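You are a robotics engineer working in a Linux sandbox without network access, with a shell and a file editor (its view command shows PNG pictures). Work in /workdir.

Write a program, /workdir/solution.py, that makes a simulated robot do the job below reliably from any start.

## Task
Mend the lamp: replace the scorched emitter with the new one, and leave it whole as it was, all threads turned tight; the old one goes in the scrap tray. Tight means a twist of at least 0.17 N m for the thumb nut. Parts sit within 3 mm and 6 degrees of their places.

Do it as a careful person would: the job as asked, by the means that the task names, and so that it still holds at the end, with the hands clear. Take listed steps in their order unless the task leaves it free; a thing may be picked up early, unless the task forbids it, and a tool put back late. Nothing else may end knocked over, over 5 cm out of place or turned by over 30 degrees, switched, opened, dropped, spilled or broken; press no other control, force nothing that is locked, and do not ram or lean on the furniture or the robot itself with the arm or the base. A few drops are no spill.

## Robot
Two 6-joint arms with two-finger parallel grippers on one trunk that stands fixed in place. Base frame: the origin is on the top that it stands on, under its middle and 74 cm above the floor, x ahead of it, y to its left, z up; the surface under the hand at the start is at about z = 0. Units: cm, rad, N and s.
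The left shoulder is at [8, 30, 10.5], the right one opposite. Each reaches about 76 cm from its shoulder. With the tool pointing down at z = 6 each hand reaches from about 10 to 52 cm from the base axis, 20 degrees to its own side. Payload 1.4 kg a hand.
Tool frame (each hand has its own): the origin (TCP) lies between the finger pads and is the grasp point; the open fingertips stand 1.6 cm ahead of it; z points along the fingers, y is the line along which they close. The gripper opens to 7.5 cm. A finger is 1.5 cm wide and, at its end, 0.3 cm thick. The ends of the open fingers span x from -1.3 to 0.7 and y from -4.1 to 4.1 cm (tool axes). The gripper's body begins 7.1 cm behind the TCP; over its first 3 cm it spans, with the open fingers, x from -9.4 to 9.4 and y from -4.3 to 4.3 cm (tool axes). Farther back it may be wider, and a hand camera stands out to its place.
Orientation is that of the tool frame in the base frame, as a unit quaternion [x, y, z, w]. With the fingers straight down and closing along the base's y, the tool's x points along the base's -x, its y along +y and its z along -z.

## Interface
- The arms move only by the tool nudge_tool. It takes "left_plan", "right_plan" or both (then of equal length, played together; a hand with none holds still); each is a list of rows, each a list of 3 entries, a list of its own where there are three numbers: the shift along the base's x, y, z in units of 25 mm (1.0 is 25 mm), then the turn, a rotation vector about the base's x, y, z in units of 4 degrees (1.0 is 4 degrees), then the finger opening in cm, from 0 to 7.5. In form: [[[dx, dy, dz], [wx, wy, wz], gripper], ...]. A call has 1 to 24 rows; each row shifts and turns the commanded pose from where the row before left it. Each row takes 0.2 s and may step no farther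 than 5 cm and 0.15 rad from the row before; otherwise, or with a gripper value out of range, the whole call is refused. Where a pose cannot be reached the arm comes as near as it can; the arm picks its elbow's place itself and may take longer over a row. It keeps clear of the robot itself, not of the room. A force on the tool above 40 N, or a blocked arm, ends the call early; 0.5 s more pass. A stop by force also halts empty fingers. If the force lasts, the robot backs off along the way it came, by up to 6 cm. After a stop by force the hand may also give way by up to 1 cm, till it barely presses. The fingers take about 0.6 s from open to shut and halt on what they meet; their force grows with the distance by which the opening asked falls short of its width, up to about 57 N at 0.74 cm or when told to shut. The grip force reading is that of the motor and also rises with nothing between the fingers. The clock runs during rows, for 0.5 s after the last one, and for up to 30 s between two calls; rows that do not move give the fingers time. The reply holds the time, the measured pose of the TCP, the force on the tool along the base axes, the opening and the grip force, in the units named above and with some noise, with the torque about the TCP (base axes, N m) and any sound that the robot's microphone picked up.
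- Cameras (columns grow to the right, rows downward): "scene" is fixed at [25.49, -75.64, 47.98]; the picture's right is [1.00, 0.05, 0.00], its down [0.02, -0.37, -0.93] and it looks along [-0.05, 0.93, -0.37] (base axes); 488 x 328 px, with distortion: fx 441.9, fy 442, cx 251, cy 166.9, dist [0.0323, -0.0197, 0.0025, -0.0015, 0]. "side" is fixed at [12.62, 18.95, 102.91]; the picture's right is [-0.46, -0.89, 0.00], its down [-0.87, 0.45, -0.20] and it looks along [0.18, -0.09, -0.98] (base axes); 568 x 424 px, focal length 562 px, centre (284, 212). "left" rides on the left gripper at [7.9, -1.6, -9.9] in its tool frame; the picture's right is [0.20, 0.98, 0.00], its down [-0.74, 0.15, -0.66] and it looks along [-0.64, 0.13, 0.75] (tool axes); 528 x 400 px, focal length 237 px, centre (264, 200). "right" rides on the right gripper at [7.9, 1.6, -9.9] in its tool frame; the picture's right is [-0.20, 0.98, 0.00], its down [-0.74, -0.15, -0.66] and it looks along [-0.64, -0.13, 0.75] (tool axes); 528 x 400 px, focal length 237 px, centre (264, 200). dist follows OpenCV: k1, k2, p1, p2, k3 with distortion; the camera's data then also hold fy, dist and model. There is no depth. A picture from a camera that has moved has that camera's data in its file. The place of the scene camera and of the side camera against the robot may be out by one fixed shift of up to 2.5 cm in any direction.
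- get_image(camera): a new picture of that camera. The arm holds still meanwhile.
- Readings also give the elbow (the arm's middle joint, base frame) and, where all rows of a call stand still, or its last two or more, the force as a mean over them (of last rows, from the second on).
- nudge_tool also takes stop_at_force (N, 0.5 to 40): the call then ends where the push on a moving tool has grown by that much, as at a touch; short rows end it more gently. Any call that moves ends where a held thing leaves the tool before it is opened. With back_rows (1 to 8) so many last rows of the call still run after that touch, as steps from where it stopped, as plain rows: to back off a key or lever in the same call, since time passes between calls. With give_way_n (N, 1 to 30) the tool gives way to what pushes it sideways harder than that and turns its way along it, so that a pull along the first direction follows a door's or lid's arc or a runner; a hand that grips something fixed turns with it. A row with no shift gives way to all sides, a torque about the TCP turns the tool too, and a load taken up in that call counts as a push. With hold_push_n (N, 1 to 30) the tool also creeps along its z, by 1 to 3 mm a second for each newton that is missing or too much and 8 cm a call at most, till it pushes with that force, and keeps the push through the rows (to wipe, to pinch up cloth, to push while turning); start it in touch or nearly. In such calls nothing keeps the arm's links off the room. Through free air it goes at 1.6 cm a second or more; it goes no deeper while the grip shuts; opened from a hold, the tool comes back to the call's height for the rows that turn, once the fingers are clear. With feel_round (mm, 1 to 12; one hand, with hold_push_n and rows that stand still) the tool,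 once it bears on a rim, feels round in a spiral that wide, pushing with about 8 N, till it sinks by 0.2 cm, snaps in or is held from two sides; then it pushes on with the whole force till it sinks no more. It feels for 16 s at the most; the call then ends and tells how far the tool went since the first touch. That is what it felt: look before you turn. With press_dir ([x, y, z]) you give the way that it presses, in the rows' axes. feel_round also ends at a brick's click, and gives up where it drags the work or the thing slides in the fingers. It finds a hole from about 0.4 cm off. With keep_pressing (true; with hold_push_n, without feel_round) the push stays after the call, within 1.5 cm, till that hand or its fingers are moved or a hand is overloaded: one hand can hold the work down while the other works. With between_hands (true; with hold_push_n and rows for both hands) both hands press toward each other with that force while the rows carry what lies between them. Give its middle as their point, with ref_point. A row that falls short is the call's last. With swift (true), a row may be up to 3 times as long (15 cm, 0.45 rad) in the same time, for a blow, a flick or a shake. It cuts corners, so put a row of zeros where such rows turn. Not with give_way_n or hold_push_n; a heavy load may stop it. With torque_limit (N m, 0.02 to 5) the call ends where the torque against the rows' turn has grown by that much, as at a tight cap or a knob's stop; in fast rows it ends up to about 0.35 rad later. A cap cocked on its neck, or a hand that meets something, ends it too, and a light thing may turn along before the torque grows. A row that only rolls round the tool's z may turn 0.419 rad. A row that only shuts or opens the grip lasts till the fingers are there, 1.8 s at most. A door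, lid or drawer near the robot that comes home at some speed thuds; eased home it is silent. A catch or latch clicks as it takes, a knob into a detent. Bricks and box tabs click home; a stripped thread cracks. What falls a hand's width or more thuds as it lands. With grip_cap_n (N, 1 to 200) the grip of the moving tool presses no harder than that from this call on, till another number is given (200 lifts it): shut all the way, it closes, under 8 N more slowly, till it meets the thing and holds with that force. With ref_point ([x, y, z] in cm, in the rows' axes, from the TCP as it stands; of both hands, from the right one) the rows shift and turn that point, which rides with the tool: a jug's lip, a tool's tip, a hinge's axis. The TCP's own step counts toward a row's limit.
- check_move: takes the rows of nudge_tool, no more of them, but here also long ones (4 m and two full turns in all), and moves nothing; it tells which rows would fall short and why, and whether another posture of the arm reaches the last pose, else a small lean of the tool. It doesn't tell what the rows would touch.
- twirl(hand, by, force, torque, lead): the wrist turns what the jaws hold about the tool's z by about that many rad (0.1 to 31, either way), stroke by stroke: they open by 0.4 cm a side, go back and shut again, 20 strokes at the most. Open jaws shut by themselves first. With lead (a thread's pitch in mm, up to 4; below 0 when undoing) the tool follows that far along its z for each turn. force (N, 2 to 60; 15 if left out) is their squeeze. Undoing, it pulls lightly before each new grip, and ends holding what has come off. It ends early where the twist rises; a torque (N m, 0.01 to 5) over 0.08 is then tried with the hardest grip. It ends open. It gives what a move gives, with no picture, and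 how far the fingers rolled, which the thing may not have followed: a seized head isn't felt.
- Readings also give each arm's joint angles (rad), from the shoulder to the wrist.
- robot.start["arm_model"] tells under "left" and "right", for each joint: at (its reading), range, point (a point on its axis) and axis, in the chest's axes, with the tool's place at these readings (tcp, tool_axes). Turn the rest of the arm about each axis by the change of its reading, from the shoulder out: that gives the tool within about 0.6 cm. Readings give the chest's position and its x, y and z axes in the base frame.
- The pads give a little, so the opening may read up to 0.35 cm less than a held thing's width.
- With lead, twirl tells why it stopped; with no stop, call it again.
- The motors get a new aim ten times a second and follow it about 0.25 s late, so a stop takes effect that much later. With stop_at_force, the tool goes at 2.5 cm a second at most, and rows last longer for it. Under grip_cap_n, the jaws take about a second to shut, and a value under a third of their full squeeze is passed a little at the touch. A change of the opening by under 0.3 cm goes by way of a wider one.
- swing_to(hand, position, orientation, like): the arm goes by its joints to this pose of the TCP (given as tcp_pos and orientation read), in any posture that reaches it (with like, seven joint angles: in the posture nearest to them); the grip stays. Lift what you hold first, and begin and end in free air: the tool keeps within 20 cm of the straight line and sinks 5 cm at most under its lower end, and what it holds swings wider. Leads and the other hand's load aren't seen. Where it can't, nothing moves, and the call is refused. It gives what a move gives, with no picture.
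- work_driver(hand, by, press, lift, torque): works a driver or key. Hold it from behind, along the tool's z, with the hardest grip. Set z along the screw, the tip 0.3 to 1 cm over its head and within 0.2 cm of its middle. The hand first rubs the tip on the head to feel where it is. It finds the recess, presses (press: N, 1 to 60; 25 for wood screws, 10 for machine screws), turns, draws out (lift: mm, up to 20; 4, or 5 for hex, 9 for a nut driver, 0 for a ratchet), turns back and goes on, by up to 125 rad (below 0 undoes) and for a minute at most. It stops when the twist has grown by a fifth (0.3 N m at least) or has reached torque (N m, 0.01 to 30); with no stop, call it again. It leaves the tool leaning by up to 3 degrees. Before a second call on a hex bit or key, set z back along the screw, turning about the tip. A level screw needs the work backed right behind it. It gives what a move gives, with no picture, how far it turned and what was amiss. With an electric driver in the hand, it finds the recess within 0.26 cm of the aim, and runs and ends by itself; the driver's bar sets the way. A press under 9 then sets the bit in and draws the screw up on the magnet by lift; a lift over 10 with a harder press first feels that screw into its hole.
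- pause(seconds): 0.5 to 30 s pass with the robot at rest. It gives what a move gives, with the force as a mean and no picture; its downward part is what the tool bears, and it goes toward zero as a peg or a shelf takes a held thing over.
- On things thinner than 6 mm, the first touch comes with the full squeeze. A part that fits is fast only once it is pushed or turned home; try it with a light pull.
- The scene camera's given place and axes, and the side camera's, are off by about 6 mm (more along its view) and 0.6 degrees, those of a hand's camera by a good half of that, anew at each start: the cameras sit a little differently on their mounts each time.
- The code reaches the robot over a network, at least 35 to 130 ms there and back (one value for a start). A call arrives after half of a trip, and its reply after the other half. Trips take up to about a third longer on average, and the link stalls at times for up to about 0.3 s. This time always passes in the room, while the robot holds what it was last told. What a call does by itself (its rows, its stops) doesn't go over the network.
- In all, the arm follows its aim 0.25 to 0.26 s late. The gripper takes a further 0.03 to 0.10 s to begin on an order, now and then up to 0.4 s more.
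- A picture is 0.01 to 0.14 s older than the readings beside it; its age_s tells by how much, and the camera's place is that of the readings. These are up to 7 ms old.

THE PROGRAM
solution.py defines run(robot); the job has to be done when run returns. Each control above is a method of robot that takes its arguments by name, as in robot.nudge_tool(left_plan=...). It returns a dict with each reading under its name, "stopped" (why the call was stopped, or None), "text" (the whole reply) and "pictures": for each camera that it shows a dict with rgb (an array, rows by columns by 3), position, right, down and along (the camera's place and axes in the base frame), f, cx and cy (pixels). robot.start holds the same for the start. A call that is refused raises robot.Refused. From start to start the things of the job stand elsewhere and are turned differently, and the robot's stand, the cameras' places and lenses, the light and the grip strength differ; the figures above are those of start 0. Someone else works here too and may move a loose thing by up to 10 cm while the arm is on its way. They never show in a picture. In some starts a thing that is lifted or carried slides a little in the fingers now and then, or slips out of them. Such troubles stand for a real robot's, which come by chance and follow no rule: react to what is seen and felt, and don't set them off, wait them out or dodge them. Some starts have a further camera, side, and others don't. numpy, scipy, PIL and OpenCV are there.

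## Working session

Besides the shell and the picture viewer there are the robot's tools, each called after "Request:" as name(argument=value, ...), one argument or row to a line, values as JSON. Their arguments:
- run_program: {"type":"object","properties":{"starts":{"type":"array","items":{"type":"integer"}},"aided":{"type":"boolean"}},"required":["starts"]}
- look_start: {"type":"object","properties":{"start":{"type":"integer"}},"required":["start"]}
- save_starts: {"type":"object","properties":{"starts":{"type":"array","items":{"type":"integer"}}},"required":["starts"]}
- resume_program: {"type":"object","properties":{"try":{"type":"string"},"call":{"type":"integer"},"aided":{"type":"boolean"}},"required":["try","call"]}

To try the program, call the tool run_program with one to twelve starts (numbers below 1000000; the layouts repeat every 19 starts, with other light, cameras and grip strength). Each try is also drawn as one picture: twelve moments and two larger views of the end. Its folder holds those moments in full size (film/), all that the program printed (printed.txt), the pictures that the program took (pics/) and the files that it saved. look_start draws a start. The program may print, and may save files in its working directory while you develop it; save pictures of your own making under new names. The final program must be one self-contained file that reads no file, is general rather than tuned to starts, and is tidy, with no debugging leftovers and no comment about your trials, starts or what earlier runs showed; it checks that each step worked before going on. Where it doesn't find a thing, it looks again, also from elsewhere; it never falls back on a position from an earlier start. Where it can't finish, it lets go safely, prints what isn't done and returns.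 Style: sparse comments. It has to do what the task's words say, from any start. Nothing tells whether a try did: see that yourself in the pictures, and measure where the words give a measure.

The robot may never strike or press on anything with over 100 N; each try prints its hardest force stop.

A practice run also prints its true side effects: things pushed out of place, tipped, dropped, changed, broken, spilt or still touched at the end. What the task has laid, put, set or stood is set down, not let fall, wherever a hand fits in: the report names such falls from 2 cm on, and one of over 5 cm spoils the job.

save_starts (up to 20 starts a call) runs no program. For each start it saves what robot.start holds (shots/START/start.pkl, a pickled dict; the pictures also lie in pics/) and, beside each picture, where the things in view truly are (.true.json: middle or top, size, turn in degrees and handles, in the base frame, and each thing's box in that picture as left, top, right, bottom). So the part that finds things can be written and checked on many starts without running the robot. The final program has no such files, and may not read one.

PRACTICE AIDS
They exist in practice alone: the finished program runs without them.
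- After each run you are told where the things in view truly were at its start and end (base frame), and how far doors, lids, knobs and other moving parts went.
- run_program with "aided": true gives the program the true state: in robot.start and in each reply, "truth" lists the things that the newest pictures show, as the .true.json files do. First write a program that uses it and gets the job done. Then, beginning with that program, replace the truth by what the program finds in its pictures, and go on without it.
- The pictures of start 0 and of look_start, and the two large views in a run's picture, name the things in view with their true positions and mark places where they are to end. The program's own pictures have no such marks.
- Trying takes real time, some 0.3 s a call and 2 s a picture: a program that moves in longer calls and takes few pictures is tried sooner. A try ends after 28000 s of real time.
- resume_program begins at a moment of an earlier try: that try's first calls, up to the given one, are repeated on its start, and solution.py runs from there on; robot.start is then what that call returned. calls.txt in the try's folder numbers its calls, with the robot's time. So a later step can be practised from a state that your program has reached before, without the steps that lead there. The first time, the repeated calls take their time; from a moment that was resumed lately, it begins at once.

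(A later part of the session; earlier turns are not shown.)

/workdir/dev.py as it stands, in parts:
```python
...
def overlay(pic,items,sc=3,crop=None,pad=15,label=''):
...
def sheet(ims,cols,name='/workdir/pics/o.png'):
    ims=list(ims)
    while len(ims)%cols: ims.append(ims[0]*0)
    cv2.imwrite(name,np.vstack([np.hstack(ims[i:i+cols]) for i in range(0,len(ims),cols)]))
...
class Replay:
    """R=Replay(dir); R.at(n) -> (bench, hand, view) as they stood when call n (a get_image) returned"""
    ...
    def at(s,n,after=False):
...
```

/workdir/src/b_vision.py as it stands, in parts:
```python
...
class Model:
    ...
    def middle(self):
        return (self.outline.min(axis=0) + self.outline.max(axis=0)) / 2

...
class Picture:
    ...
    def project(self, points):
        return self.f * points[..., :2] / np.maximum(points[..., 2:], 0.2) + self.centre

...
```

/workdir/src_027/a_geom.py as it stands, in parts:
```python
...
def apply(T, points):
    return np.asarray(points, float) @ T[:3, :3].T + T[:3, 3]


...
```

```bash
cd /workdir && cat src/f_hand.py && sed -n 1,230p src/g_job.py
```

```text
# ---------------------------------------------------------------- a hand that sees

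class Hand(Arm):
    """The joint readings are off by a bias, which pictures of things of known pose reveal."""

    def __init__(self, robot, name, bench):
        super().__init__(robot, name)
        self.bench, self.held = bench, None
        self.told_mount, self.finger_shots = self.mount, []
        self.usual_bias = np.zeros(6)
        self.study_fingers(robot.start['pictures'][name])

    def study_fingers(self, data):
        self.finger_shots.append((Picture(data), self.gap))
        self.mount = find_mount(self.finger_shots, self.told_mount, self.side).T

    def send(self, commands, opening=None, **options):
        reply = super().send(commands, opening, **options)
        if self.held:
            part, part.pose = self.held, self.tool() @ inv(self.held.grip)
            if self.gap < self.opening + 0.2 or 'left the tool' in (reply['stopped'] or ''):
                self.held, part.lost = None, True
                raise Trouble(f'the {part.name} slipped out')
        if reply['stopped']:
            raise Trouble(reply['stopped'])
        return reply

    def look(self, study=False):
        data = self.robot.get_image(camera=self.name)['pictures'][self.name]
        if study:
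            self.study_fingers(data)
        self.bias = self.usual_bias
        view = View(data, self.mount, self.gap, self.q, self.tool())
        if self.held:
            self.check_grip(view)
        return view

    def check_grip(self, view):
        """Measures where the held part sits in the fingers."""
        part, prior = self.held, self.mount @ inv(self.held.grip)
        others = self.bench.others(view, part)
        fit = view.locate(part.model, prior, springs(0.3, 0.04), others)
        if fit.support < 0.55 or self.bench.judge(part, view, fit, others) is None:
            slides = RANDOM.normal(size=(4000, 6)) * (0.6, 0.1, 0.6, 0.04, 0.4, 0.04)
            middle = inv(part.grip) @ pose(part.model.middle)
            guesses = self.tool() @ poses(middle[:3, 3] + slides[:, :3], Rotation.from_rotvec(slides[:, 3:]).as_matrix() @ middle[:3, :3])
            fits = [view.refine(part.model, T, T, springs(0.3, 0.04), others) for T in view.climb(part.model, guesses, LOOSE / 2)]
            fit = max([fit] + fits, key=lambda one: one.score + 60 * view.likeness(part.model, one.T, others)[0])
        part.grip = inv(fit.T) @ self.mount
        part.pose = self.tool() @ inv(part.grip)

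    def anchor(self, T):
        """Takes the bias under which the tool has the pose T."""
        q = self.solve(T, self.q)
        if q is not None:
            self.bias = self.bias + q - self.q
        if self.held:
            self.held.pose = self.tool() @ inv(self.held.grip)

    def look_at_lamp(self):
        bench, view = self.bench, self.look()
        model, mounted = BODY, [thing for thing in bench.known() if thing.mounted]
        for thing in mounted:
            model = model.plus(thing.model, inv(bench.lamp.pose) @ thing.pose)
        fit = view.locate(model, view.world @ bench.lamp.pose, springs(0.15, (0.002, 0.002, 0.004)),
                          bench.others(view, bench.lamp, *mounted))
        LOG('lamp', round(fit.support, 2), round(fit.count), twist_of(inv(view.world @ bench.lamp.pose) @ fit.T) / (1, 1, 1, DEG, DEG, DEG))
        if fit.support < 0.4:
            raise Trouble('the lamp is out of sight')
        self.anchor(bench.lamp.pose @ inv(fit.T) @ self.mount)
        view.world = self.mount @ inv(self.tool())
        return view

    def calibrate(self, sightings, lamp):
        """Fits the bias and the lamp's pose to (joint readings, fit of the lamp) pairs."""
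        floor = np.linalg.inv(springs(0.04, 0.003))
        weights = [np.linalg.cholesky(np.linalg.inv(4 * fit.cov + floor)).T for _, fit in sightings]

        def misses(x):
            return np.concatenate([x[:6] / 0.05] + [
                weight @ twist_of(inv(fit.T) @ self.mount @ inv(self.forward(q + x[:6])) @ flat(x[6], x[7], 0, x[8]))
                for (q, fit), weight in zip(sightings, weights)])
        x = least_squares(misses, np.r_[self.usual_bias, lamp[:2, 3], yaw_of(lamp)], loss='soft_l1', x_scale='jac').x
        self.bias = self.usual_bias = x[:6]
        LOG('calibrate', x[:6] / DEG, x[6:], abs(misses(x)[6:]).reshape(-1, 6).max(axis=1))
        return flat(x[6], x[7], 0, x[8])

    def post(self, inward, radius, height, lean=0.0):
        bearing = -self.side * inward
        return downward((*(self.foot + radius * toward(bearing)), height), bearing, lean)

    def facing(self, place, turn, back, height, lean=0.0):
        heading = self.bearing(place) + turn
        return downward((*(place[:2] - back * toward(heading)), height), heading, lean)

    def reaches(self, *places):
        return all(self.room(self.solve(T)) > 0.06 for T in places)

    def slack(self, T, opening, *but):
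        """By how much the gripper clears everything, less an allowance that grows from the fingertips back."""
        points = gripper_points(opening)
        return (self.bench.clearance(apply(T, points), *but) - np.minimum(0.12 + 0.1 * (TIP - points[:, 2]), 0.6)).min()

    def eased(self, T):
        """T leant outward as far as the wrist's range calls for, or None."""
        axis = rot(self.bearing(T[:3, 3]) * Z) @ -Y
        leant = (pose(T[:3, 3], rot(lean * axis) @ T[:3, :3]) for lean in np.arange(0, 0.31, 0.05))
        return next((S for S in leant if self.room(self.solve(S)) > 0.02), None)

    def route(self, stops, opening):
        """Poses through the stops, each raised as far as it takes to pass over things, or None."""
        points = gripper_points(max(opening, self.gap))
        if self.held:
            points = np.vstack([points, apply(inv(self.held.grip), np.vstack([self.held.model.outline, self.held.model.specks[::3, :3]]))])
        line = stops[:1] + [T for A, B in zip(stops, stops[1:]) for T in self.between(A, B, 2.5)]
        heights = []
        for T in line:
            lifts = (lift for lift in np.arange(0, 16, 0.4) if self.bench.clearance(apply(raised(T, lift), points), self.held).min() > 1.6)
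            heights.append(T[2, 3] + next(lifts, 99))
        path = [self.eased(raised(T, max(heights[max(i - 1, 0):i + 2]) - T[2, 3])) for i, T in enumerate(line)]
        return None if any(T is None for T in path) else path

    def way_to(self, goal, opening):
        start = self.tool()
        near = [self.post(-self.side * self.bearing(T[:3, 3]), 22, 12) for T in (start, goal)]
        routes = (self.route(stops, opening) for stops in ([start, goal], [start, near[1], goal], [start, *near, goal]))
        return next(filter(None, routes), None)

    def travel(self, goal, opening=None):
        path = self.way_to(goal, opening or 0)
        if not path:
            raise Trouble('there is no clear way')
        self.move(*path, goal, opening=opening)

    def look_from(self, goal):
        """A view from the goal or from as near above it as is free, or None."""
        opening = None if self.held else 7.5
        path = self.way_to(goal, opening or 0)
        if not path:
            return None
        self.move(*path, opening=opening)
        return self.look()

    def park(self):
        self.move(self.post(-0.45, 22, 15))


# ---------------------------------------------------------------- looking about

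def find_lamp(view, foot):
    ground = grid(np.arange(5.0, 60), np.arange(-60.0, 60))
    ground = ground[(norm(ground[:, :2] - foot) < 46) & view.open_to_view(apply(view.world, ground + SINK_TOP * Z))]
    places = view.climb(LAMP, lying(LAMP, ground, [Z]), np.array([1, 1, 1, 0.3, 0.3, 1]))
    fit = max((view.refine(LAMP, T, T, springs(1, 0.1)) for T in places), key=lambda one: one.score)
    T = inv(view.world) @ fit.T
    brass = min(view.likeness(NUT, fit.T @ flat(0, y, NUT_FOOT))[0] for y in (-STUD_Y, STUD_Y))
    LOG('find_lamp', round(fit.support, 2), round(fit.count), round(brass, 2), round(view.likeness(LAMP, fit.T)[0], 2), T[:3, 3], round(tilt_of(T) / DEG, 1))
    upright = tilt_of(T) < 10 * DEG and abs(T[2, 3]) < 4
    return fit if upright and fit.support > 0.45 and fit.count > 150 and brass > 0.35 and view.likeness(LAMP, fit.T)[0] > 0.7 else None


def choose_hand(hands):
    """The hand nearest to the lamp, with a view from it and the lamp's fit in that. The other hand is parked."""
    for hand in hands:
        hand.move(raised(hand.tool(), 2), hand.post(0, 26, 15), hand.post(-0.45, 22, 15))
    for inward, hand in itertools.product((0.55, 0.85, 0.2, -0.2), hands):
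        hand.move(hand.post(inward, 24, 19, 0.35))
        view = hand.look()
        fit = find_lamp(view, hand.foot)
        if fit and (inv(view.world) @ fit.T)[1, 3] * hand.side > -2:
            return hand, view, fit
        hand.park()
    raise Trouble('the lamp was not found')


class Worker:
    """Finds, picks up, sets down and fits loose parts."""

    def __init__(self, hand):
        self.hand, self.bench = hand, hand.bench

    def survey(self, view, fit):
        hand, bench = self.hand, self.bench
        views, sightings = [view], [(view.q, fit)]
        lamp = hand.calibrate(sightings, inv(view.world) @ fit.T)
        stations = ((0, 12, 15, 0), (-0.7, 10, 14, 0.3), (-1.6, 4, 14, 0), (0, 2, 13, 0), (1.6, 4, 14, 0), (0.7, 9, 13, 0))
        for i, station in enumerate(stations):
            hand.move(hand.facing(lamp[:3, 3], *station), opening=3.0 if i < 2 else 7.5)
            views.append(hand.look(study=i < 2))
            fit = views[-1].locate(LAMP, views[-1].world @ lamp, springs(1, 0.05), reach=25)
            if fit.support > 0.45:
                sightings.append((hand.q, fit))
                lamp = hand.calibrate(sightings, lamp)
        if len(sightings) < 4:
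            raise Trouble('the lamp could not be measured')
        for view in views:
            view.world = hand.mount @ inv(hand.forward(view.q + hand.bias))
        lamp = max((lamp, lamp @ flat(0, 0, 0, np.pi)), key=lambda T: sum(
            view.refine(LAMP, view.world @ T, view.world @ T, springs(0.3, 0.02)).score for view in views))
        places = [flat(0, 0), flat(0, 0, SINK_TOP), flat(0, 0, FRAME_FOOT), flat(0, STUD_Y, NUT_FOOT), flat(0, -STUD_Y, NUT_FOOT)]
        for thing, place in zip([bench.lamp, bench.old, bench.frame] + bench.nuts, places):
            thing.pose, thing.lost, thing.mounted = lamp @ place, False, thing in (bench.old, bench.frame)
        for post in ((1.0, 22, 16), (0.6, 14, 14), (-0.1, 14, 14), (0.0, 24, 16)):
            hand.move(hand.post(*post))
            views.append(hand.look())
        bench.chart(*views)
        for thing in (bench.tray, bench.new):
            spotted = [(bench.spot(thing, view), thing.pose) for view in views]
            spotted = [(fit.score, T) for fit, T in spotted if fit and T[2, 3] < 0.5]
            if spotted:
                thing.pose = max(spotted, key=lambda pair: pair[0])[1]
            else:
                self.find(thing)
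            bench.chart()

    def viewpoints(self, thing):
        hand = self.hand
        places = ([] if thing.pose is None else [thing.middle()]) + [self.bench.lamp.middle()]
        for place, (turn, back) in itertools.product(places, ((0, 5), (1.6, 2), (-1.6, 2))):
            yield hand.facing(place, turn, back, 14)
        for (radius, lean), inward in itertools.product(((22, 0), (34, 0.2), (13, 0)), (1.0, 0.5, 0.0, -0.5)):
            yield hand.post(inward, radius, 15, lean)

    def find(self, thing, view=None):
        hand, bench = self.hand, self.bench
        thing.lost, thing.mounted = True, False
        for view in filter(None, itertools.chain([view or hand.look()], map(hand.look_from, list(self.viewpoints(thing))))):
            bench.chart(view)
            if (bench.spot(thing, view) or (not thing.settled and bench.spot(thing, view, askew=True))) and self.confirm(thing):
                LOG('FOUND', thing.name, thing.pose[:3, 3], round(yaw_of(thing.pose) / DEG), round(tilt_of(thing.pose) / DEG))
                return
        thing.mirages, thing.settled = [], thing is bench.tray
        raise Trouble(f'the {thing.name} was not found')

    def confirm(self, thing):
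        """Looks whether a thing just spotted shows in the same place from another side."""
        hand, place = self.hand, thing.middle()
        seen_from = wrap(np.arctan2(*(place - apply(hand.tool(), inv(hand.mount)[:3, 3]))[1::-1]) - hand.bearing(place))
        turns = [turn for turn in (0, -0.9, 0.9, -1.7, 1.7) if abs(turn - seen_from) > 0.6]
        for view in filter(None, (hand.look_from(hand.facing(place, turn, 2, place[2] + 5)) for turn in turns[:3])):
            before = thing.pose
            self.bench.chart(view)
            self.bench.sift(thing, view)
            fit = self.bench.track(thing, view, twins=True)
            if fit and fit.support > 0.48 and norm(thing.middle() - place) < 1.5:
                return True
            thing.pose = before
        thing.lost = True
        thing.mirages.append(place)
        return False

    def sight(self, thing, twins=False):
        """Looks at a thing from close by. If it is not in its place, finds it and returns False."""
        view = self.hand.look()
        self.bench.chart(view)
        fit = self.bench.track(thing, view, twins)
        if fit:
            self.hand.anchor(thing.pose @ inv(fit.T) @ self.hand.mount)
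        else:
            thing.mirages.append(thing.middle())
            self.find(thing, view)
        return fit is not None

    # ------------------------------------------------------------ picking up

    def grips(self, part):
        """(cost, tool pose, width) for the ways to grip the part as it lies."""
        T, body = part.pose, part.model.solids[-1].points
        waist, size, R = body.mean(axis=0), np.ptp(body, axis=0), part.pose[:3, :3]
        if part.model is NUT:
            closings = [(R @ rot(k * np.pi / 8 * Z) @ X, 2.4, 0) for k in range(16)]
        else:
            closings = [(s * R[:, i], size[i], cost) for i, cost in enumerate((0, 0.6, 0.3)) for s in (-1, 1)]
        shifts = (0, -2.5, 2.5) if part.model is FRAME else (0,) if part.model is NUT else (0, -1, 1)
        for y, width, cost in closings:
            if abs(y[2]) > 0.75 or width > 6:
                continue
            down = unit(y * y[2] - Z)
            square = np.arctan2(np.cross(down, -R[:, 2]) @ y, -down @ R[:, 2])
            along = unit(np.cross(y, R[:, 2])) if abs(y @ R[:, 2]) < 0.5 else R[:, 1]
            for roll in np.r_[np.clip(square, -0.95, 0.95), np.arange(-0.9, 0.91, 0.06)]:
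                z = rot(roll * y) @ down
                tool = pose(apply(T, waist), np.c_[np.cross(y, z), y, z]) @ pose((-0.1, 0, -1.1))
                sunk = tool[2, 3] + min(tool[2, :3] @ (x, 0, TIP) for x in FINGER_CUTS[0][1:3]) - apply(T, waist)[2] + waist[2]
                turn = abs(wrap(heading_of(tool) - self.hand.bearing(T[:3, 3])))
                habit = part.grip is not None and part.model is not NUT and y @ R @ part.grip[:3, 1] > 0.9
                for shift, rise in itertools.product(shifts, (0.22, 0.45, 0.8)):
                    yield (cost + angle_between(z, -R[:, 2]) + 0.4 * rise + 0.1 * abs(shift) + 0.02 * turn ** 2 - 0.1 * habit,
                           pose(shift * along + (rise - sunk) * Z) @ tool, width)

    def above(self, part, T, height=1.0):
        """T drawn back between the fingers' faces till their tips are that high over the part."""
        y = T[:3, 1]
        way = unit(Z - y * y[2])
        return pose(way * (part.span()[1] + height - apply(T, TIP * Z)[2]) / way[2]) @ T

    def choose_grip(self, part):
        hand = self.hand
        for cost, T, width in sorted(self.grips(part), key=lambda grip: grip[0]):
            for opening in (width + 1.4, width + 0.7):
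                if hand.slack(T, opening, part) < 0:
                    continue
                hover = self.above(part, T)
                way_in = [pose(p, T[:3, :3]) for p in np.linspace(T[:3, 3], hover[:3, 3], 4)[1:]] + [raised(hover, h) for h in (1.5, 3)]
                if all(hand.slack(S, opening, part) > 0 for S in way_in) and hand.reaches(T, way_in[-1]):
                    LOG('grip', part.name, round(cost, 2), round(opening - width, 1), T[:3, 3], round(heading_of(T), 2), round(np.pi - tilt_of(T), 2))
                    return inv(part.pose) @ T, width, opening
        part.lost = True
        raise Trouble(f'the {part.name} cannot be gripped where it lies')

    def pick(self, part):
        hand, planned = self.hand, None
        if part.lost:
            self.find(part)
        for attempt in range(16):
            fresh = planned is None or norm(twist_of(inv(planned) @ part.pose) * (1, 1, 1, 6, 6, 6)) > 0.8
            if fresh:
                planned, (grip, width, opening) = part.pose, self.choose_grip(part)
            hover = self.above(part, part.pose @ grip)
            miss = twist_of(pose(-TIP * Z) @ inv(hand.tool()) @ hover @ pose(TIP * Z))
            if norm(miss[:3]) > 1.2 or norm(miss[3:]) > 0.15 or hand.opening != opening:
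                hand.travel(hover, opening)
            elif norm(miss[:2]) > 0.15 + 0.02 * attempt or norm(miss[3:]) > 0.035 + 0.004 * attempt or attempt == 0:
                hand.correct(hover, TIP * Z, 0.3, 1.3 * DEG)
            else:
                hand.move(part.pose @ grip, pace=0.6)
                if self.close_on(part, grip, width):
                    return
                continue
            self.sight(part, twins=fresh)
        raise Trouble(f'the {part.name} could not be gripped')

    def close_on(self, part, grip, width):
        hand, expected, part.settled = self.hand, part.middle(), False
        back = self.above(part, hand.tool(), 2)
        view = hand.look()
        fit = self.bench.track(part, view)
        if fit and norm(part.middle() - expected) < 0.6:
            hand.anchor(part.pose @ inv(fit.T) @ hand.mount)
            LOG('at', twist_of(inv(part.pose @ grip) @ hand.tool()) / (1, 1, 1, DEG, DEG, DEG))
            miss = apply(inv(hand.tool()) @ part.pose @ grip, TIP * Z) - TIP * Z
            if (abs(miss) > (0.2, 0.35, 0.13)).any():
                hand.correct(part.pose @ grip, TIP * Z, 0.1)
            hand.fingers(max(width - 0.9, 0))
            LOG('closed', hand.gap, width)
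            if abs(hand.gap - width + 0.1) < 0.3:
                hand.held, part.grip, part.mounted, part.mirages = part, inv(part.pose) @ hand.tool(), False, []
                return True
            hand.fingers(width + 1.2)
        hand.move(back, pace=1)
        self.sight(part, twins=True)
        return False

    def lift(self, height):
        hand, part = self.hand, self.hand.held
        q, before = hand.q, hand.tool()
        hand.move(raised(before, height), pace=0.5)
        if part and hand.tool()[2, 3] < before[2, 3] + height - 0.9:
            hand.send([q])
            hand.held = None
            raise Trouble(f'the {part.name} is stuck')

    def back_off(self):
        """After a mishap: frees the fingers of anything that they are not meant to hold, and rises."""
        hand = self.hand
        if not hand.held and hand.gap > hand.opening + 0.2:
            hand.fingers(min(hand.gap + 1.2, 7.5))
        self.lift(np.clip(13 - hand.tool()[2, 3], 0, 3))

    def let_go(self):
        hand, part = self.hand, self.hand.held
        hand.send([hand.q])
        hand.held = None
        opening = next((hand.gap + more for more in (1.3, 0.9) if hand.slack(raised(hand.tool(), 0.5), hand.gap + more, part) > 0), hand.gap + 0.6)
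        hand.move(self.above(part, hand.tool(), 1.8), opening=opening, pace=0.8)
```

```bash
cd /workdir && sed -n 231,460p src/g_job.py
```

```text
    def held_squarely(self):
        part = self.hand.held
        tips = apply(part.grip, TIP * Z)
        if part.model is NUT:
            return tilt_of(part.grip) > np.pi - 0.12 and norm(tips[:2]) < 0.6 and -0.2 < tips[2] < 1.1
        return tilt_of(part.grip) > np.pi - 0.25 and abs(part.grip[0, 1]) > 0.9 and tips[2] > -0.1

    # ------------------------------------------------------------ setting down

    def attitudes(self, any_side):
        """(cost, the tool's turn at heading zero) with which the held part comes to rest, the more upright the cheaper."""
        part = self.hand.held
        grip = part.grip
        if part.model is NUT:
            grip = flat(0, 0, 0, -np.arctan2(grip[1, 1], grip[0, 1])) @ grip
        for up, (lean, leeway) in itertools.product((Z, X, -X, Y, -Y, -Z), ((0, 0), (0, 0.09), (0, 0.18), (0, 0.3), (0, 0.45), (0.25, 0.3), (0.45, 0.5))):
            R = downward((0, 0, 0), 0, lean)[:3, :3]
            turn = swing(R @ grip[:3, :3].T @ up, Z)
            if up[2] or leeway < 0.2:
                yield (0 if any_side else 20) * (1 - up[2]) + 6 * leeway + norm(turn), rot(unit(turn) * max(norm(turn) - leeway, 0)) @ R

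    def over(self, spot, R):
        """The tool's pose with that turn at which the held part touches down, its middle over the spot."""
        part = self.hand.held
        T = pose(R=R) @ inv(part.grip)
        return pose(spot - np.r_[apply(T, part.model.middle)[:2], apply(T, part.model.outline)[:, 2].min()], R)

    def choose_landing(self, spots, costs, any_side):
        hand, bench, part = self.hand, self.bench, self.hand.held
        fingers, options = gripper_points(hand.gap + 1.4), []
        points = np.vstack([fingers, apply(inv(part.grip), part.model.outline)])
        for cost, R in self.attitudes(any_side):
            if (apply(self.over(np.zeros(3), R), fingers)[:, 2] + 0.1 > np.minimum(0.1 * (TIP - fingers[:, 2]), 0.6)).all():
                for i, turn in itertools.product(np.argsort(costs)[:80], np.linspace(-1.8, 1.8, 9)):
                    heading = hand.bearing(spots[i]) + turn
                    options.append((cost + costs[i] + 0.1 * turn ** 2 + 0.3 * abs(wrap(heading - heading_of(hand.tool()))), i, heading, R))
        for _, i, heading, R in sorted(options, key=lambda option: option[0]):
            T = self.over(spots[i], rot(heading * Z) @ R)
            if bench.clearance(apply(raised(T, 1.0), points), part).min() > 0.85 and hand.reaches(raised(T, -1), raised(T, 5)):
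                if hand.slack(raised(T, 0.3), hand.gap + 1.4, part) > 0:
                    return spots[i], T[:3, :3]
        raise Trouble(f'there is no room for the {part.name}')

    def touch_down(self, T):
        hand = self.hand
        for depth in (0.5, 1.0, 1.6):
            hand.move(raised(T, -depth), pace=0.5)
            LOG('down', round(hand.tool()[2, 3] - T[2, 3], 2), depth)
            if hand.tool()[2, 3] > T[2, 3] - depth + 0.25:
                break
        self.let_go()

    def set_aside(self):
        """Sets the held part down on a roomy spot of the table."""
        hand, bench, part = self.hand, self.bench, self.hand.held
        for _ in range(4):
            free = cv2.distanceTransform((bench.bare & (bench.heights == 0)).astype(np.uint8), cv2.DIST_L2, 5).ravel()
            room = np.minimum(free, bench.distance(CELLS + 0.5 * Z, bench.known(part))) - part.model.radius
            radius = norm(CELLS[:, :2] - hand.foot)
            costs = 0.1 * norm(CELLS[:, :2] - part.middle()[:2]) + (abs(radius - 28) / 8) ** 2 + 0.8 * np.maximum(5 - room, 0)
            good = (room > 1.5) & (radius < 45)
            spot, R = self.choose_landing(CELLS[good], costs[good], False)
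            LOG('aside', part.name, spot)
            hand.travel(raised(self.over(spot, R), 3))
            view = hand.look()
            around = CELLS[norm(CELLS - spot) < part.model.radius + 1]
            points = apply(view.world, around)
            taken = view.open_to_view(points, bench.others(view)) & ~view.colours[TABLE][view.pixels(points)]
            LOG('taken', taken.sum(), len(taken))
            if taken.sum() < 3 + 0.1 * len(around):
                self.touch_down(self.over(spot, R))
                part.settled = self.sight(part, twins=True)
                return
            bench.bare[bench.cells(around[taken])] = False
            bench.chart()
        raise Trouble(f'there is no room for the {part.name}')

    def in_tray(self, part):
        return (abs(apply(inv(self.bench.tray.pose), part.middle())) < (4.5, 6.0, 2.9)).all()

    def discard(self, part):
        hand, tray = self.hand, self.bench.tray
        if not hand.held:
            if part.lost:
                self.find(part)
            if self.in_tray(part):
                return
            self.pick(part)
            self.lift(1.5)
        inside, landing = grid(np.linspace(-1.6, 1.6, 5), np.linspace(-3, 3, 7)) + 0.4 * Z, None
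        for _ in range(8):
            if tray.lost:
                self.find(tray)
            if landing is None:
                spot, R = self.choose_landing(apply(tray.pose, inside), 0.3 * norm(inside), True)
                landing = apply(inv(tray.pose), spot)
            T, before = self.over(apply(tray.pose, landing), R), tray.pose
            hand.travel(raised(T, 4.2))
            if not self.sight(tray) or norm(twist_of(inv(before) @ tray.pose) * (1, 1, 1, 6, 6, 6)) > 1:
                landing = None
                continue
            T = self.over(apply(tray.pose, landing), R)
            hand.move(raised(T, 3), raised(T, 1.5), pace=0.8)
            self.touch_down(T)
            self.sight(part)
            if self.in_tray(part):
                part.grip = None
                return
            break
        raise Trouble(f'the {part.name} is not in the scrap tray')

    # ------------------------------------------------------------ fitting parts

    def take_squarely(self, part):
        """Picks the part up, by way of the table as often as it takes to turn it upright."""
        for _ in range(5):
            if not self.hand.held:
                self.pick(part)
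                self.lift(1.5)
            self.hand.look()
            LOG('held', apply(part.grip, TIP * Z), round(180 - tilt_of(part.grip) / DEG, 1))
            if self.held_squarely():
                return
            self.set_aside()
        raise Trouble(f'the {part.name} could not be gripped squarely')

    def miss(self, part, seat):
        """The held part's shift and turn from its seat, as a new picture shows them."""
        self.hand.look_at_lamp()
        if part.model is NUT:
            spin = flat(0, 0, 0, yaw_of(inv(seat) @ part.pose))
            part.grip, part.pose = spin @ part.grip, part.pose @ inv(spin)
        miss = twist_of(inv(seat) @ part.pose)
        LOG('miss', miss / (1, 1, 1, DEG, DEG, DEG))
        if not self.held_squarely() and miss[2] > 0.3:
            raise Trouble(f'the {part.name} slid in the fingers')
        return miss

    def caught(self, nut, seat):
        """Whether the stud's tip has caught the held nut. If so, the tip tells its distance better than the picture does."""
        hand = self.hand
        miss, ray = (seat - nut.pose)[:3, 3], unit((nut.pose - hand.tool() @ inv(hand.mount))[:3, 3])
        LOG('caught', miss - (miss @ ray) * ray, round(miss @ ray, 2), round(tilt_of(nut.pose) / DEG, 1))
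        if norm(np.cross(miss, ray)) > 0.13 or norm(miss) > 0.35:
            return False
        nut.grip = inv(pose((miss @ ray) * ray) @ nut.pose) @ hand.tool()
        hand.anchor(pose(miss) @ nut.pose @ nut.grip)
        return True

    def thread(self, part, seat, tips):
        """Brings the held part's holes onto the pins or studs, which stand that high over the seat. Returns the seat as turned."""
        hand = self.hand
        turns = np.arange(0, 2 * np.pi, np.pi / 12 if part.model is NUT else np.pi)
        wanted = STROKE if part.model is NUT else 0

        def cost(T):
            tool = T @ inv(part.grip)
            turn = abs(wrap(heading_of(tool) - hand.bearing(T[:3, 3]) - wanted))
            return turn + 10 * (not hand.reaches(tool, raised(tool, 3))) - (part.model is FRAME and np.allclose(T, seat))
        seat = min((seat @ flat(0, 0, 0, turn) for turn in turns), key=cost)
        hand.travel(raised(seat, STUD_TOP + 1.2 - seat[2, 3]) @ part.grip)
        slack, pressed = 0.045, False
        for _ in range(50):
            miss = self.miss(part, seat)
            off, over = norm(miss[:2]) + 0.7 * part.model.radius * abs(miss[5]), miss[2] - tips
            if part.model is NUT and pressed and self.caught(part, seat):
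                return seat
            pressed = False
            if part.model is not NUT and over < -0.12 and off < 0.25:
                hand.move(raised(hand.tool(), -miss[2] - 0.3), pace=0.4)
                if self.miss(part, seat)[2] < 0.3:
                    return seat
                self.lift(tips + 0.5)
            elif over < 0.45 and off < slack + 0.03 * (over < 0.1) and norm(miss[3:5]) < 2.5 * DEG:
                # The shoulder alone lowers the hand with the least swerve.
                hand.hop(-(max(over, 0.15) + 0.3) / hand.jacobian(hand.q)[1][2, 1] * np.eye(6)[1])
                slack, pressed = 0.045, True
            elif over < 0.06:
                self.lift(0.35 - over)
            else:
                height = 0.3 if off < 0.3 or over < 0.5 else 0.6
                goal = raised(seat, tips + height) @ part.grip
                if over > height + 0.35:
                    hand.move(goal, pace=max(0.2, over / 5))
                else:
                    hand.correct(goal, inv(part.grip)[:3, 3], 0.12, 1.5 * DEG)
                slack = min(slack + 0.003, 0.09)
        raise Trouble(f'the {part.name} does not go onto its seat')

    def seated(self, part, height):
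        """Looks whether the part sits in the middle of the lamp at that height."""
        part.mounted = False
        view = self.hand.look_at_lamp()
        others = self.bench.others(view, part)
        seat = min((self.bench.lamp.pose @ flat(0, 0, height, turn) for turn in (0, np.pi)),
                   key=lambda T: abs(yaw_of(inv(T) @ part.pose)))
        fit = view.locate(part.model, view.world @ seat, springs(0.3, 0.05), others)
        miss = twist_of(inv(view.world @ seat) @ fit.T)
        LOG('seated', part.name, miss / (1, 1, 1, DEG, DEG, DEG))
        part.lost = self.bench.judge(part, view, fit, others) is None or norm(miss[:3]) > 0.3 or norm(miss[3:]) > 5 * DEG
        part.mounted = not part.lost
        part.pose = seat @ flat(miss[0], miss[1], 0, miss[5]) if part.mounted else seat
        return part.mounted

    def fit(self, part, height, tips):
        self.take_squarely(part)
        self.thread(part, self.bench.lamp.pose @ flat(0, 0, height), tips - height)
        self.let_go()
        if not self.seated(part, height):
            raise Trouble(f'the {part.name} is not on its seat')

    def clear_away(self, part):
        """Gets the part off the lamp and onto the table."""
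        if not self.hand.held:
            if part.lost:
                self.find(part)
            if part.span()[1] < 4.5:
                return
            self.pick(part)
            self.lift(2.5)
        self.set_aside()
```

```bash
cd /workdir && cat src/h_nuts.py logw.py dev.py build.sh ev.sh
```

```text
# ---------------------------------------------------------------- the thumb nuts

STROKE, LEAD = 1.7, 0.1 / (2 * np.pi)  # a stroke turns the hand from -STROKE to STROKE; cm per rad
THREAD = 0.61  # a nut comes off this high over its seat
NUT_GRIP = downward((0.1, 0, 1.87), 0)
NUT_OPEN, NUT_SHUT = 3.7, 1.5
TIGHT = 0.38  # N m beyond the friction, well over the 0.17 asked for


class Stud:
    """Turns a nut on one stud. Heights count from the nut's seat, angles from the middle of a stroke."""

    def __init__(self, worker, nut):
        self.worker, self.hand, self.bench, self.nut = worker, worker.hand, worker.bench, nut
        self.seat = flat(*nut.pose[:3, 3], self.hand.bearing(nut.pose[:3, 3]))
        self.height, self.angle, self.friction = 0.0, 0.0, []

    def place(self, angle, height=None):
        return self.seat @ flat(0, 0, self.height if height is None else height, angle)

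    def carries_nut(self):
        if self.nut.lost:
            self.worker.find(self.nut)
        off = inv(self.seat) @ self.nut.pose
        return not self.hand.held and norm(off[:2, 3]) < 0.6 and abs(off[2, 3]) < THREAD + 0.5 and tilt_of(off) < 0.15

    def measure(self):
        view, nut = self.hand.look_at_lamp(), self.nut
        others = self.bench.others(view, nut)
        fit = view.locate(NUT, view.world @ self.place(0), springs((0.01, 0.01, 0.2), 0.002), others, 10)
        if self.bench.judge(nut, view, fit, others) is None:
            nut.lost = True
            raise Trouble('a thumb nut is not on its stud')
        height = (inv(view.world @ self.seat) @ fit.T)[2, 3]
        LOG('nut', round(self.height, 3), round(height, 3), twist_of(inv(self.place(self.angle) @ NUT_GRIP) @ self.hand.tool()) / (1, 1, 1, DEG, DEG, DEG))
        if abs(height - self.height) > 0.18:
            self.height = height
        nut.pose, nut.lost = self.place(0), False

    def line_up(self, over=0.0):
        for attempt in range(5):
            self.measure()
            goal = raised(self.place(self.angle), over) @ NUT_GRIP
            miss = twist_of(pose(-Z) @ inv(self.hand.tool()) @ goal @ pose(Z))
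            size = max(norm(miss[:3]) / 0.18, norm(miss[3:5]) / (1.5 * DEG))
            if size > 1:
                self.hand.correct(goal, Z)
            if size < 2:
                return
        raise Trouble('the hand does not come to the thumb nut')

    def approach(self, angle):
        self.angle = angle
        self.hand.travel(raised(self.place(angle), 2.2) @ NUT_GRIP, NUT_OPEN)
        self.line_up(2.2)
        self.hand.move(self.place(angle) @ NUT_GRIP, pace=0.6)

    def leave(self):
        self.hand.send([self.hand.q])
        self.hand.move(raised(self.hand.tool(), 3.2), opening=NUT_OPEN, pace=1)

    def turn(self, angle, opening=None, grip=NUT_GRIP, press=0.0):
        """Swings the hand round the stud, with the nut unless the fingers are open. Returns the twist against the turn."""
        hand, path, q = self.hand, [], self.hand.q
        height = self.height + (0 if opening == NUT_OPEN else LEAD * (angle - self.angle))
        n = 1 + int(abs(angle - self.angle) / (0.3 if opening == NUT_OPEN else 0.25))
        for at, level in np.linspace((self.angle, self.height), (angle, height), n + 1)[1:]:
            q = hand.solve(self.place(at, level - press) @ grip, q)
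            if q is None:
                raise Trouble('a thumb nut is out of reach')
            path.append(q)
        reply = hand.follow(path, opening=opening, swift=True)
        twist = -np.sign(angle - self.angle) * reply[hand.name + '_torque'][2]
        LOG('turn', round(angle, 2), 'twist', twist, 'gap', hand.gap, reply[hand.name + '_force'])
        self.angle, self.height = angle, height
        return twist

    def comes_off(self, grip=None):
        """Pulls lightly at the gripped nut, and ends holding it if it is free."""
        hand, nut = self.hand, self.nut
        q, before = hand.q, hand.tool()
        hand.held, nut.grip = nut, inv(self.place(self.angle)) @ before if grip is None else grip
        hand.move(raised(before, 1.2), pace=0.5)
        LOG('pull', round(hand.tool()[2, 3] - before[2, 3], 2), hand.reply[hand.name + '_force'])
        if hand.tool()[2, 3] < before[2, 3] + 0.45:
            hand.held, nut.pose = None, self.place(0)
            hand.send([q])
        return hand.held is nut

    def undo(self):
        if self.carries_nut():
            self.approach(-STROKE)
            for _ in range(20):
                self.line_up()
                self.turn(STROKE, NUT_SHUT)
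                if self.height > THREAD and self.comes_off():
                    self.worker.lift(1.0)
                    break
                self.turn(-STROKE, NUT_OPEN)
            else:
                raise Trouble('a thumb nut does not come off')
        self.worker.clear_away(self.nut)

    def start(self):
        """Sets the nut on the stud and turns it till the thread holds it."""
        for _ in range(3):
            self.worker.take_squarely(self.nut)
            seat = self.worker.thread(self.nut, self.place(0, THREAD), STUD_TOP - NUT_FOOT - THREAD)
            self.angle, self.height = yaw_of(inv(self.seat) @ seat), THREAD
            self.hand.held, self.nut.pose = None, seat
            self.turn(-STROKE, grip=self.nut.grip, press=0.3)
            if not self.comes_off(self.nut.grip):
                return
        raise Trouble('a thumb nut does not take its thread')

    def run_down(self):
        """Screws the nut on till it is just short of the frame, which would tip under one nut alone."""
        if self.carries_nut():
            self.approach(STROKE)
        else:
            self.start()
            self.turn(STROKE, NUT_OPEN)
        for _ in range(20):
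            self.line_up()
            left = (self.height - 0.025) / LEAD
            if left < 0.5:
                return self.leave()
            twist = self.turn(STROKE - min(left, 2 * STROKE), NUT_SHUT)
            self.friction.append(twist)
            if left < 2 * STROKE or (twist > np.median(self.friction) + 0.25 and self.height < 0.15):
                return self.leave()
            if self.height > THREAD - 0.04 and self.comes_off():
                self.start()
            self.turn(STROKE, NUT_OPEN)
        raise Trouble('a thumb nut does not run down')

    def tighten(self, wanted):
        """Turns in ever smaller steps till the twist is reached or the fingers slip. Returns the angle that it took."""
        friction, turned = np.clip(np.median(self.friction or [0.1]), 0.03, 0.2), 0.0
        self.approach(0.9)
        for _ in range(8):
            self.line_up()
            self.hand.fingers(NUT_SHUT)
            twist = peak = 0.0
            while self.angle > -STROKE + 0.3:
                by = np.clip((wanted - twist) / 1.2, 0.07, min(0.3, 0.07 + turned))
                twist, turned = self.turn(self.angle - by) - friction, turned + by
                peak = max(peak, twist)
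                if twist >= wanted or (peak > 0.3 and twist < peak - 0.1):
                    self.leave()
                    return turned
            self.hand.send([self.hand.q])
            self.turn(0.9, NUT_OPEN)
        raise Trouble('a thumb nut does not get tight')


# ---------------------------------------------------------------- the job

def tighten_evenly(studs):
    for stud in studs[::-1]:
        stud.tighten(TIGHT / 2)
    for i in range(8):
        if studs[1 - i % 2].tighten(TIGHT) < 0.3 and i > 0:
            return
    raise Trouble('the thumb nuts do not stay tight')


def inspect_lamp(worker, studs):
    hand, bench = worker.hand, worker.bench
    hand.travel(hand.facing(bench.lamp.middle(), 0, 1, 13), 7.5)
    if not worker.seated(bench.frame, FRAME_FOOT):
        raise Trouble('the window frame is not on its seat')
    for stud in studs:
        stud.measure()
        if stud.height > 0.2:
            raise Trouble('a thumb nut is not down on the window frame')


def inspect_tray(worker):
    hand, bench = worker.hand, worker.bench
    views = (hand.look_from(hand.facing(bench.tray.middle(), 0, back, 12, lean)) for back, lean in ((3, 0), (6, 0.2), (10, 0.4)))
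    if not hand.held and next(filter(None, views), None):
        worker.sight(bench.tray)
        worker.sight(bench.old)
    worker.discard(bench.old)


def persist(worker, action, tries=8):
    for attempt in range(tries):
        try:
            if attempt:
                worker.back_off()
            return action()
        except Trouble as trouble:
            LOG('TROUBLE', trouble)
            if attempt == tries - 1:
                raise


def withdraw(worker):
    """Sets down what the hand still holds and takes the hand out of the way."""
    hand = worker.hand
    if hand.held:
        worker.set_aside()
    hand.travel(hand.post(-0.45, 22, 15), 7.5)


def run(robot):
    bench = Bench()
    try:
        hand, view, fit = choose_hand([Hand(robot, name, bench) for name in ('right', 'left')])
        worker = Worker(hand)
        worker.survey(view, fit)
    except (Trouble, robot.Refused) as trouble:
        print(f'Nothing is done: {trouble}.')
        return
    studs = [Stud(worker, nut) for nut in bench.nuts]
    steps = [('take off the first thumb nut', studs[0].undo),
             ('take off the second thumb nut', studs[1].undo),
             ('lift off the window frame', lambda: worker.clear_away(bench.frame)),
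             ('put the scorched emitter in the scrap tray', lambda: worker.discard(bench.old)),
             ('fit the new emitter', lambda: worker.fit(bench.new, SINK_TOP, PIN_TOP)),
             ('put the window frame back', lambda: worker.fit(bench.frame, FRAME_FOOT, STUD_TOP)),
             ('screw on the first thumb nut', studs[0].run_down),
             ('screw on the second thumb nut', studs[1].run_down),
             ('tighten the thumb nuts', lambda: tighten_evenly(studs)),
             ('check the lamp', lambda: inspect_lamp(worker, studs)),
             ('check the scrap tray', lambda: inspect_tray(worker))]
    try:
        while steps:
            LOG('STEP', steps[0][0])
            hand.relax()
            persist(worker, steps[0][1])
            del steps[0]
        print('The lamp is mended.')
    except (Trouble, robot.Refused) as trouble:
        print(f'Stopped: {trouble}. Not done: {", ".join(name for name, _ in steps)}.')
    try:
        if steps:
            worker.back_off()
        persist(worker, lambda: withdraw(worker), 3)
    except (Trouble, robot.Refused) as trouble:
        print(f'The hand is not clear: {trouble}.')
    LOG('DONE')

class Logged:
    n=0;t=0
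    def __init__(s,r):
        s._r=r;s.start=r.start;s.Refused=r.Refused;s.f=open('log.pkl','wb');s._w('start',{},r.start)
    def _w(s,n,k,o):
        import pickle
        o=dict(o);o['pictures']={c:{**p,'rgb':cv2.imencode('.png',p['rgb'])[1].tobytes()} for c,p in o.get('pictures',{}).items()}
        o['state']=_state()
        pickle.dump((n,k,o),s.f);s.f.flush()
    def __getattr__(s,n):
        def f(**k):
            o=getattr(s._r,n)(**k);s._w(n,k,o);Logged.n+=1;Logged.t=o.get('time_s',Logged.t)
            if n!='get_image' and extra(o)[1:]: LOG('SAYS',extra(o)[1:])
            if Logged.t>LIMIT: raise SystemError('too long')
            return o
        return f
_out=[];_hands=[];LIMIT=2500
def _state():
    if not _hands: return None
    b=_hands[0].bench
    return dict(things=[(t.pose,t.grip,t.lost) for t in b.things],hands={h.name:(h.mount,h.usual_bias,h.bias,b.things.index(h.held) if h.held else None,h.opening) for h in _hands},bare=np.packbits(b.bare),seen=np.packbits(b.seen))
def P(*x):
    if not _out: _out.append(open('out.txt','w'));np.set_printoptions(precision=2,suppress=True,linewidth=200,legacy='1.25')
    print(*x,file=_out[0],flush=True)
def LOG(*x): P(Logged.n,round(Logged.t),*x)
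def extra(o): return [l for l in o['text'].split('\n') if not l.startswith(('left_','right_','chest','head pan','stops so','left joints','right joints'))]
_init=Hand.__init__
def _init2(s,*a):
    _init(s,*a);_hands.append(s)
Hand.__init__=_init2
_run=run
def run(robot):
    import traceback,time
    try: _run(Logged(robot))
    except Exception: P(traceback.format_exc());print('FAILED',traceback.format_exc()[-150:])
    P('cpu',time.process_time())
import glob,os
def LOG(*x):
    if VERB[0]: print(*x)
VERB=[0]
from util import *
for _f in sorted(glob.glob('/workdir/src/*.py')): exec(compile(open(_f).read(),_f,'exec'))
def overlay(pic,items,sc=3,crop=None,pad=15,label=''):
    im=cv2.resize(np.clip(pic.rgb,0,255).astype(np.uint8)[...,::-1],None,fx=sc,fy=sc,interpolation=cv2.INTER_CUBIC);U=[]
    cols=[(0,0,255),(0,255,0),(255,0,255),(0,255,255),(255,255,0)]
    for i,(m,T,*oth) in enumerate(items):
        rows,keep=pic.visible(m,T,*oth);uv=pic.project(apply(T,rows[keep,:3]));U.append(uv)
        for u in uv: cv2.circle(im,tuple(np.round(((u+0.5)*sc-0.5)*16).astype(int)),14,cols[i%5],-1,cv2.LINE_AA,4)
    if crop is not None:
        U=np.vstack(U) if U else np.zeros((0,2))
        if len(crop)==2:
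            c=(U.min(0)+U.max(0))/2 if len(U) else pic.size/2
            a=np.clip(c-np.array(crop)/2,0,pic.size-np.array(crop)).astype(int);crop=[*a,*(a+crop)]
        im=im[int(crop[1]*sc):int(crop[1]*sc)+int((crop[3]-crop[1])*sc),int(crop[0]*sc):int(crop[0]*sc)+int((crop[2]-crop[0])*sc)].copy()
    cv2.putText(im,label,(3,14),0,0.5,(0,255,255),1)
    return im
def sheet(ims,cols,name='/workdir/pics/o.png'):
    ims=list(ims)
    while len(ims)%cols: ims.append(ims[0]*0)
    cv2.imwrite(name,np.vstack([np.hstack(ims[i:i+cols]) for i in range(0,len(ims),cols)]))
def tool_of(o,h): return pose(o[h+'_tcp_pos'],Rotation.from_quat(o[h+'_orientation']).as_matrix())
def bundle(build,par,sig,views,blurs=(2,1.5,1,1,.7,.7,.5,.5,.5)):
    """views: dicts with pic,T,prior,K,arg,others"""
    names=list(par);x=np.array([par[n] for n in names],float);x0=x.copy();S=np.diag([1/sig.get(n,sig['*'])**2 for n in names])
    for blur in blurs:
        A=S.copy();b=-S@(x-x0);keepv=[];cache={}
        for v in views:
            for pic,arg,oth in v['s']:
                if arg not in cache: cache[arg]=[build(dict(zip(names,x+d)),arg) for d in np.vstack([0*x,1e-3*np.eye(len(x))])]
            f=refine([(p,cache[a][0],o) for p,a,o in v['s']],v['T'],v['prior'],v['K'],(blur,));T=v['T']=f.T;v['fit']=f
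            if f.support<v.get('min',0.1): continue
            acc=[]
            for pic,arg,oth in v['s']:
                ms=cache[arg];rows,keep=pic.visible(ms[0],T,oth);rows=rows[keep]
                if len(rows)<8: continue
                uv,n=pic.normals(rows,T);where,merit=pic.crossings(uv,n,np.ceil(2+2*blur))
                bel=merit*np.exp(-.5*(where/blur)**2);sh=bel/(bel.sum(1,keepdims=True)+.15)*rows[:,6:]/blur**2
                eye=inv(T)[:3,3]
                acc.append((sh.sum(1,keepdims=True),(sh*where).sum(1),pic.jacobian(rows,T,n),np.array([((pic.project(apply(T,m.samples(eye)[keep,:3]))-uv)*n).sum(1)/1e-3 for m in ms[1:]]).T))
            w,r,J,G=[np.concatenate(z) for z in zip(*acc)]
            H=np.linalg.inv(J.T@(J*w)+v['K']);C=G.T@(J*w)
            A+=G.T@(G*w)-C@H@C.T;b+=G.T@r-C@H@(J.T@r-v['K']@twist_of(inv(v['prior'])@T));keepv.append((v,H@C.T))
        d=np.linalg.solve(A,b);x+=d
        for v,M in keepv: v['T']=v['T']@step(-M@d)
    sd=np.sqrt(np.diag(np.linalg.inv(A)))
    print(' '.join(f'{n}={a:.3f}({s:.3f})' for n,a,s in zip(names,x,sd)))
    return dict(zip(names,x))
def nominal(h):
    s=1 if h=='left' else -1
    return pose((7.9,-1.65*s,-10.0),Rotation.from_matrix(np.array([[.2*s,.98,0],[-.74,.152*s,-.657],[-.642,.132*s,.754]]).T).as_matrix())
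if os.path.exists('/workdir/pics/o.png'): os.remove('/workdir/pics/o.png')
class Fake:
    def __init__(s,start): s.start=start
def views(run,hands=None):
    L=load(run);st=L[0][2];A={};out=[];last=st
    for i,(n,k,o) in enumerate(L):
        if n=='get_image':
            h=k['camera']
            if h not in('left','right') or (hands and h not in hands): continue
            if h not in A:
                a=A[h]=Arm(Fake(st),h);a.mount=find_mount([(Picture(st['pictures'][h]),a.gap)],a.mount,a.side).T
            a=A[h];a.read(last);out.append((i,a,lambda d=o['pictures'][h],a=a,g=a.gap,q=a.q:View(d,a.mount,g,q,a.forward(q+a.bias))))
        elif 'left_joint angles' in o: last=o
    return out
class Replay:
    """R=Replay(dir); R.at(n) -> (bench, hand, view) as they stood when call n (a get_image) returned"""
    def __init__(s,run):
        s.L=load(glob.glob(f'/workdir/runs/{run}*')[0],pics=False);st=s.L[0][2]
        for p in st['pictures'].values(): p['rgb']=s.dec(p)
        s.bench=Bench();s.hands={};s.st=st;s.shots=[i for i,(n,k,o) in enumerate(s.L) if n=='get_image']
    def dec(s,p): return cv2.imdecode(np.frombuffer(p['rgb'],np.uint8),1)
    def at(s,n,after=False):
        _,k,o=s.L[n];name=k['camera'];b=s.bench
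        if name not in s.hands:
            sf=Hand.study_fingers;Hand.study_fingers=lambda *a:0;s.hands[name]=Hand(Fake(s.st),name,b);Hand.study_fingers=sf
        h=s.hands[name];S=s.L[min(n+after,len(s.L)-1)][2]['state']
        h.read(next(x[2] for x in s.L[n::-1] if name+'_joint angles' in x[2]))
        for t,(t.pose,t.grip,t.lost) in zip(b.things,S['things']): t.mirages=[]
        h.mount,h.usual_bias,bias,held,h.opening=S['hands'][name];h.held=None if held is None else b.things[held];h.bias=bias if after else h.usual_bias
        for a in('bare','seen'): setattr(b,a,np.unpackbits(S[a])[:len(CELLS)].reshape(MAP_SHAPE).astype(bool))
        b.chart();d=dict(o['pictures'][name]);d['rgb']=s.dec(d);s.data=d
        if h.held: h.held.pose=h.tool()@inv(h.held.grip)
        return b,h,View(d,h.mount,h.gap,h.q,h.tool())
def commands(run):
    """per nudge call: (n, q before, joint commands per row (incl. SAG), q after)"""
    L=load(glob.glob(f'/workdir/runs/{run}*')[0],pics=False);st=L[0][2]
    for p in st['pictures'].values(): p['rgb']=cv2.imdecode(np.frombuffer(p['rgb'],np.uint8),1)
    name=[k['camera'] for n,k,o in L if n=='get_image'][-1];a=Arm(Fake(st),name);T=a.sent.copy();qc=a.q;out=[]
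    for i,(n,k,o) in enumerate(L):
        q0=a.q
        if n=='swing_to': T=pose(k['position'],Rotation.from_quat(k['orientation']).as_matrix());a.read(o)
        if n=='nudge_tool' and name+'_plan' in k:
            C=[]
            for d,w,g in k[name+'_plan']:
                T=pose(T[:3,3]+2.5*np.array(d),rot(np.array(w)*4*DEG)@T[:3,:3]);s=a.solve(T,qc);qc=qc if s is None else s;C.append(qc)
            a.read(o);out.append((i,q0,np.array(C),a.q))
    return a,out
def chartpic(b,sc=5):
    im=np.zeros(MAP_SHAPE+(3,),np.uint8);im[...,2]=np.clip(b.heights*10,0,255);im[b.bare]=(90,90,0);im[~b.seen]=(120,0,60)
    im[(b.distance(CELLS+.3*Z,b.known())<0).reshape(MAP_SHAPE)]=(0,255,255)
    im=cv2.resize(im[::-1,::-1],None,fx=sc,fy=sc,interpolation=0)
    for x in range(0,80,10): cv2.putText(im,str(x),(0,sc*(84-x)+4),0,.4,(255,255,255))
    for y in range(-80,90,20): cv2.putText(im,str(y),(sc*(89-y)-8,10),0,.4,(255,255,255))
    return im
#!/bin/bash
# build.sh body.py : sources + logger + test body
cd /workdir; cat src/*.py logw.py $1 > solution.py
#!/bin/bash
for d in runs/$1*; do echo "== $d"; awk '$3=="STEP"{printf "[%s %s %s %s] ",$1,$4,$6,$7} $3=="TROUBLE"||$3=="FOUND"||$3=="SAYS"{printf "\n   %s\n",substr($0,1,120)} /Error/{print}' $d/out.txt | grep -v '^$' | uniq -f2 | head -${2:-24}; done
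```

```bash
cd /workdir && cat y24.py y20.py show.py && for d in runs/027_start2*; do echo $d $(awk '$3=="STEP" && ($4=="fit"||$6=="scrap"){printf "%s ",$1} $3=="DONE"{print $1}' $d/out.txt); done
```

```text
# up/down margins of table nuts
from dev import *
import sys
for run in sorted(os.path.basename(d) for d in glob.glob('runs/027*'))+['024_start111','024_start112','025_start116']:
    R=Replay(run);res=[];ns=[]
    for l in open(f'runs/{run}/out.txt'):
        w=l.replace('[',' ').replace(']',' ').split()
        if len(w)>12 and w[2]=='judge' and w[3]=='thumb' and w[5]=='True' and abs(float(w[12]))<0.6 and int(w[0]) not in [n for n,_ in ns]: ns.append((int(w[0]),np.array(w[10:13],float)))
    for n,p in ns[:16]:
        b,h,v=R.at(n)
        if h.held: continue
        t=min(b.nuts,key=lambda t:norm(t.pose[:3,3]-p));o=b.others(v,t);sc=[]
        for T in (flat(p[0],p[1]),flat(p[0],p[1],1.45)@pose(R=rot(np.pi*X))):
            f=v.locate(NUT,v.world@T,level_springs(T),o,12);sc.append((f.score,60*v.likeness(NUT,f.T,o)[0]))
        res.append('%d%+d'%tuple(np.subtract(*sc).round()))
    print(run,*res)
from dev import *
import time
for run,idx,ns in (('025_start100',2,(205,208,210,212)),('025_start116',6,None)):
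    R=Replay(run)
    for n in ns or [n for n in R.shots if 285<n<348]:
        b,h,v=R.at(n);t=b.things[idx];t.lost=True;b.chart(v);t0=time.time()
        f=b.spot(t,v);g=f or b.spot(t,v,True)
        print(run,n,'flat' if f else 'askew' if g else None,g and (round(g.support,2),t.middle().round(1),round(tilt_of(t.pose)/DEG)),round(time.time()-t0,1))
from dev import *
import sys
# show.py scale cols run:call[,call..] ...
ims=[]
for a in sys.argv[3:]:
    run,calls=a.split(':');R=Replay(run)
    for n in map(int,calls.split(',')):
        n=min(R.shots,key=lambda s:abs(s-n));b,h,v=R.at(n,True)
        ims.append(overlay(v,[(t.model,v.world@t.pose,b.others(v,t)) for t in b.things if t.pose is not None],float(sys.argv[1]),label=f'{run} {n}'))
sheet(ims,int(sys.argv[2]))
runs/027_start200 170 444 452
runs/027_start201 179 453 462
runs/027_start202 170 458 464
runs/027_start203 166 447 456
runs/027_start204 163 431 440
runs/027_start205 159 440 446
runs/027_start206 169 429 435
runs/027_start207 179 456 513
runs/027_start208 166 446 452
runs/027_start209 173
runs/027_start210 581
runs/027_start211 160 477 483
```

```bash
cd /workdir && cat > y25.py <<'E'
from dev import *
import sys
ims=[]
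for run in sorted(os.path.basename(d) for d in glob.glob('runs/027*')):
    R=Replay(run)
    L=[l.split() for l in open(f'runs/{run}/out.txt')]
    a=[int(w[0]) for w in L if len(w)>3 and w[2]=='STEP' and w[3]=='put' and 'scorched' in w]
    dn=[int(w[0]) for w in L if len(w)>3 and w[2]=='down' and int(w[0])>a[0]]
    e=[int(w[0]) for w in L if len(w)>3 and w[2]=='STEP' and w[3]=='check' and 'scrap' in w]
    ns=[min(s for s in R.shots if s>dn[0])] if dn else []
    if e: ns.append(min(s for s in R.shots if s>e[0]))
    for n in ns:
        b,h,v=R.at(n,True)
        c=v.project(apply(v.world,b.tray.middle()))
        a0=np.clip(c-(130,100),0,v.size-(260,200)).astype(int)
        im=overlay(v,[],1.2,crop=[*a0,*(a0+(260,200))],label=f'{run[-3:]} {n}')
        ims.append(cv2.resize(im,(312,240)))
sheet(ims,5)
E
python3 y25.py
```

```text
(no output)
```

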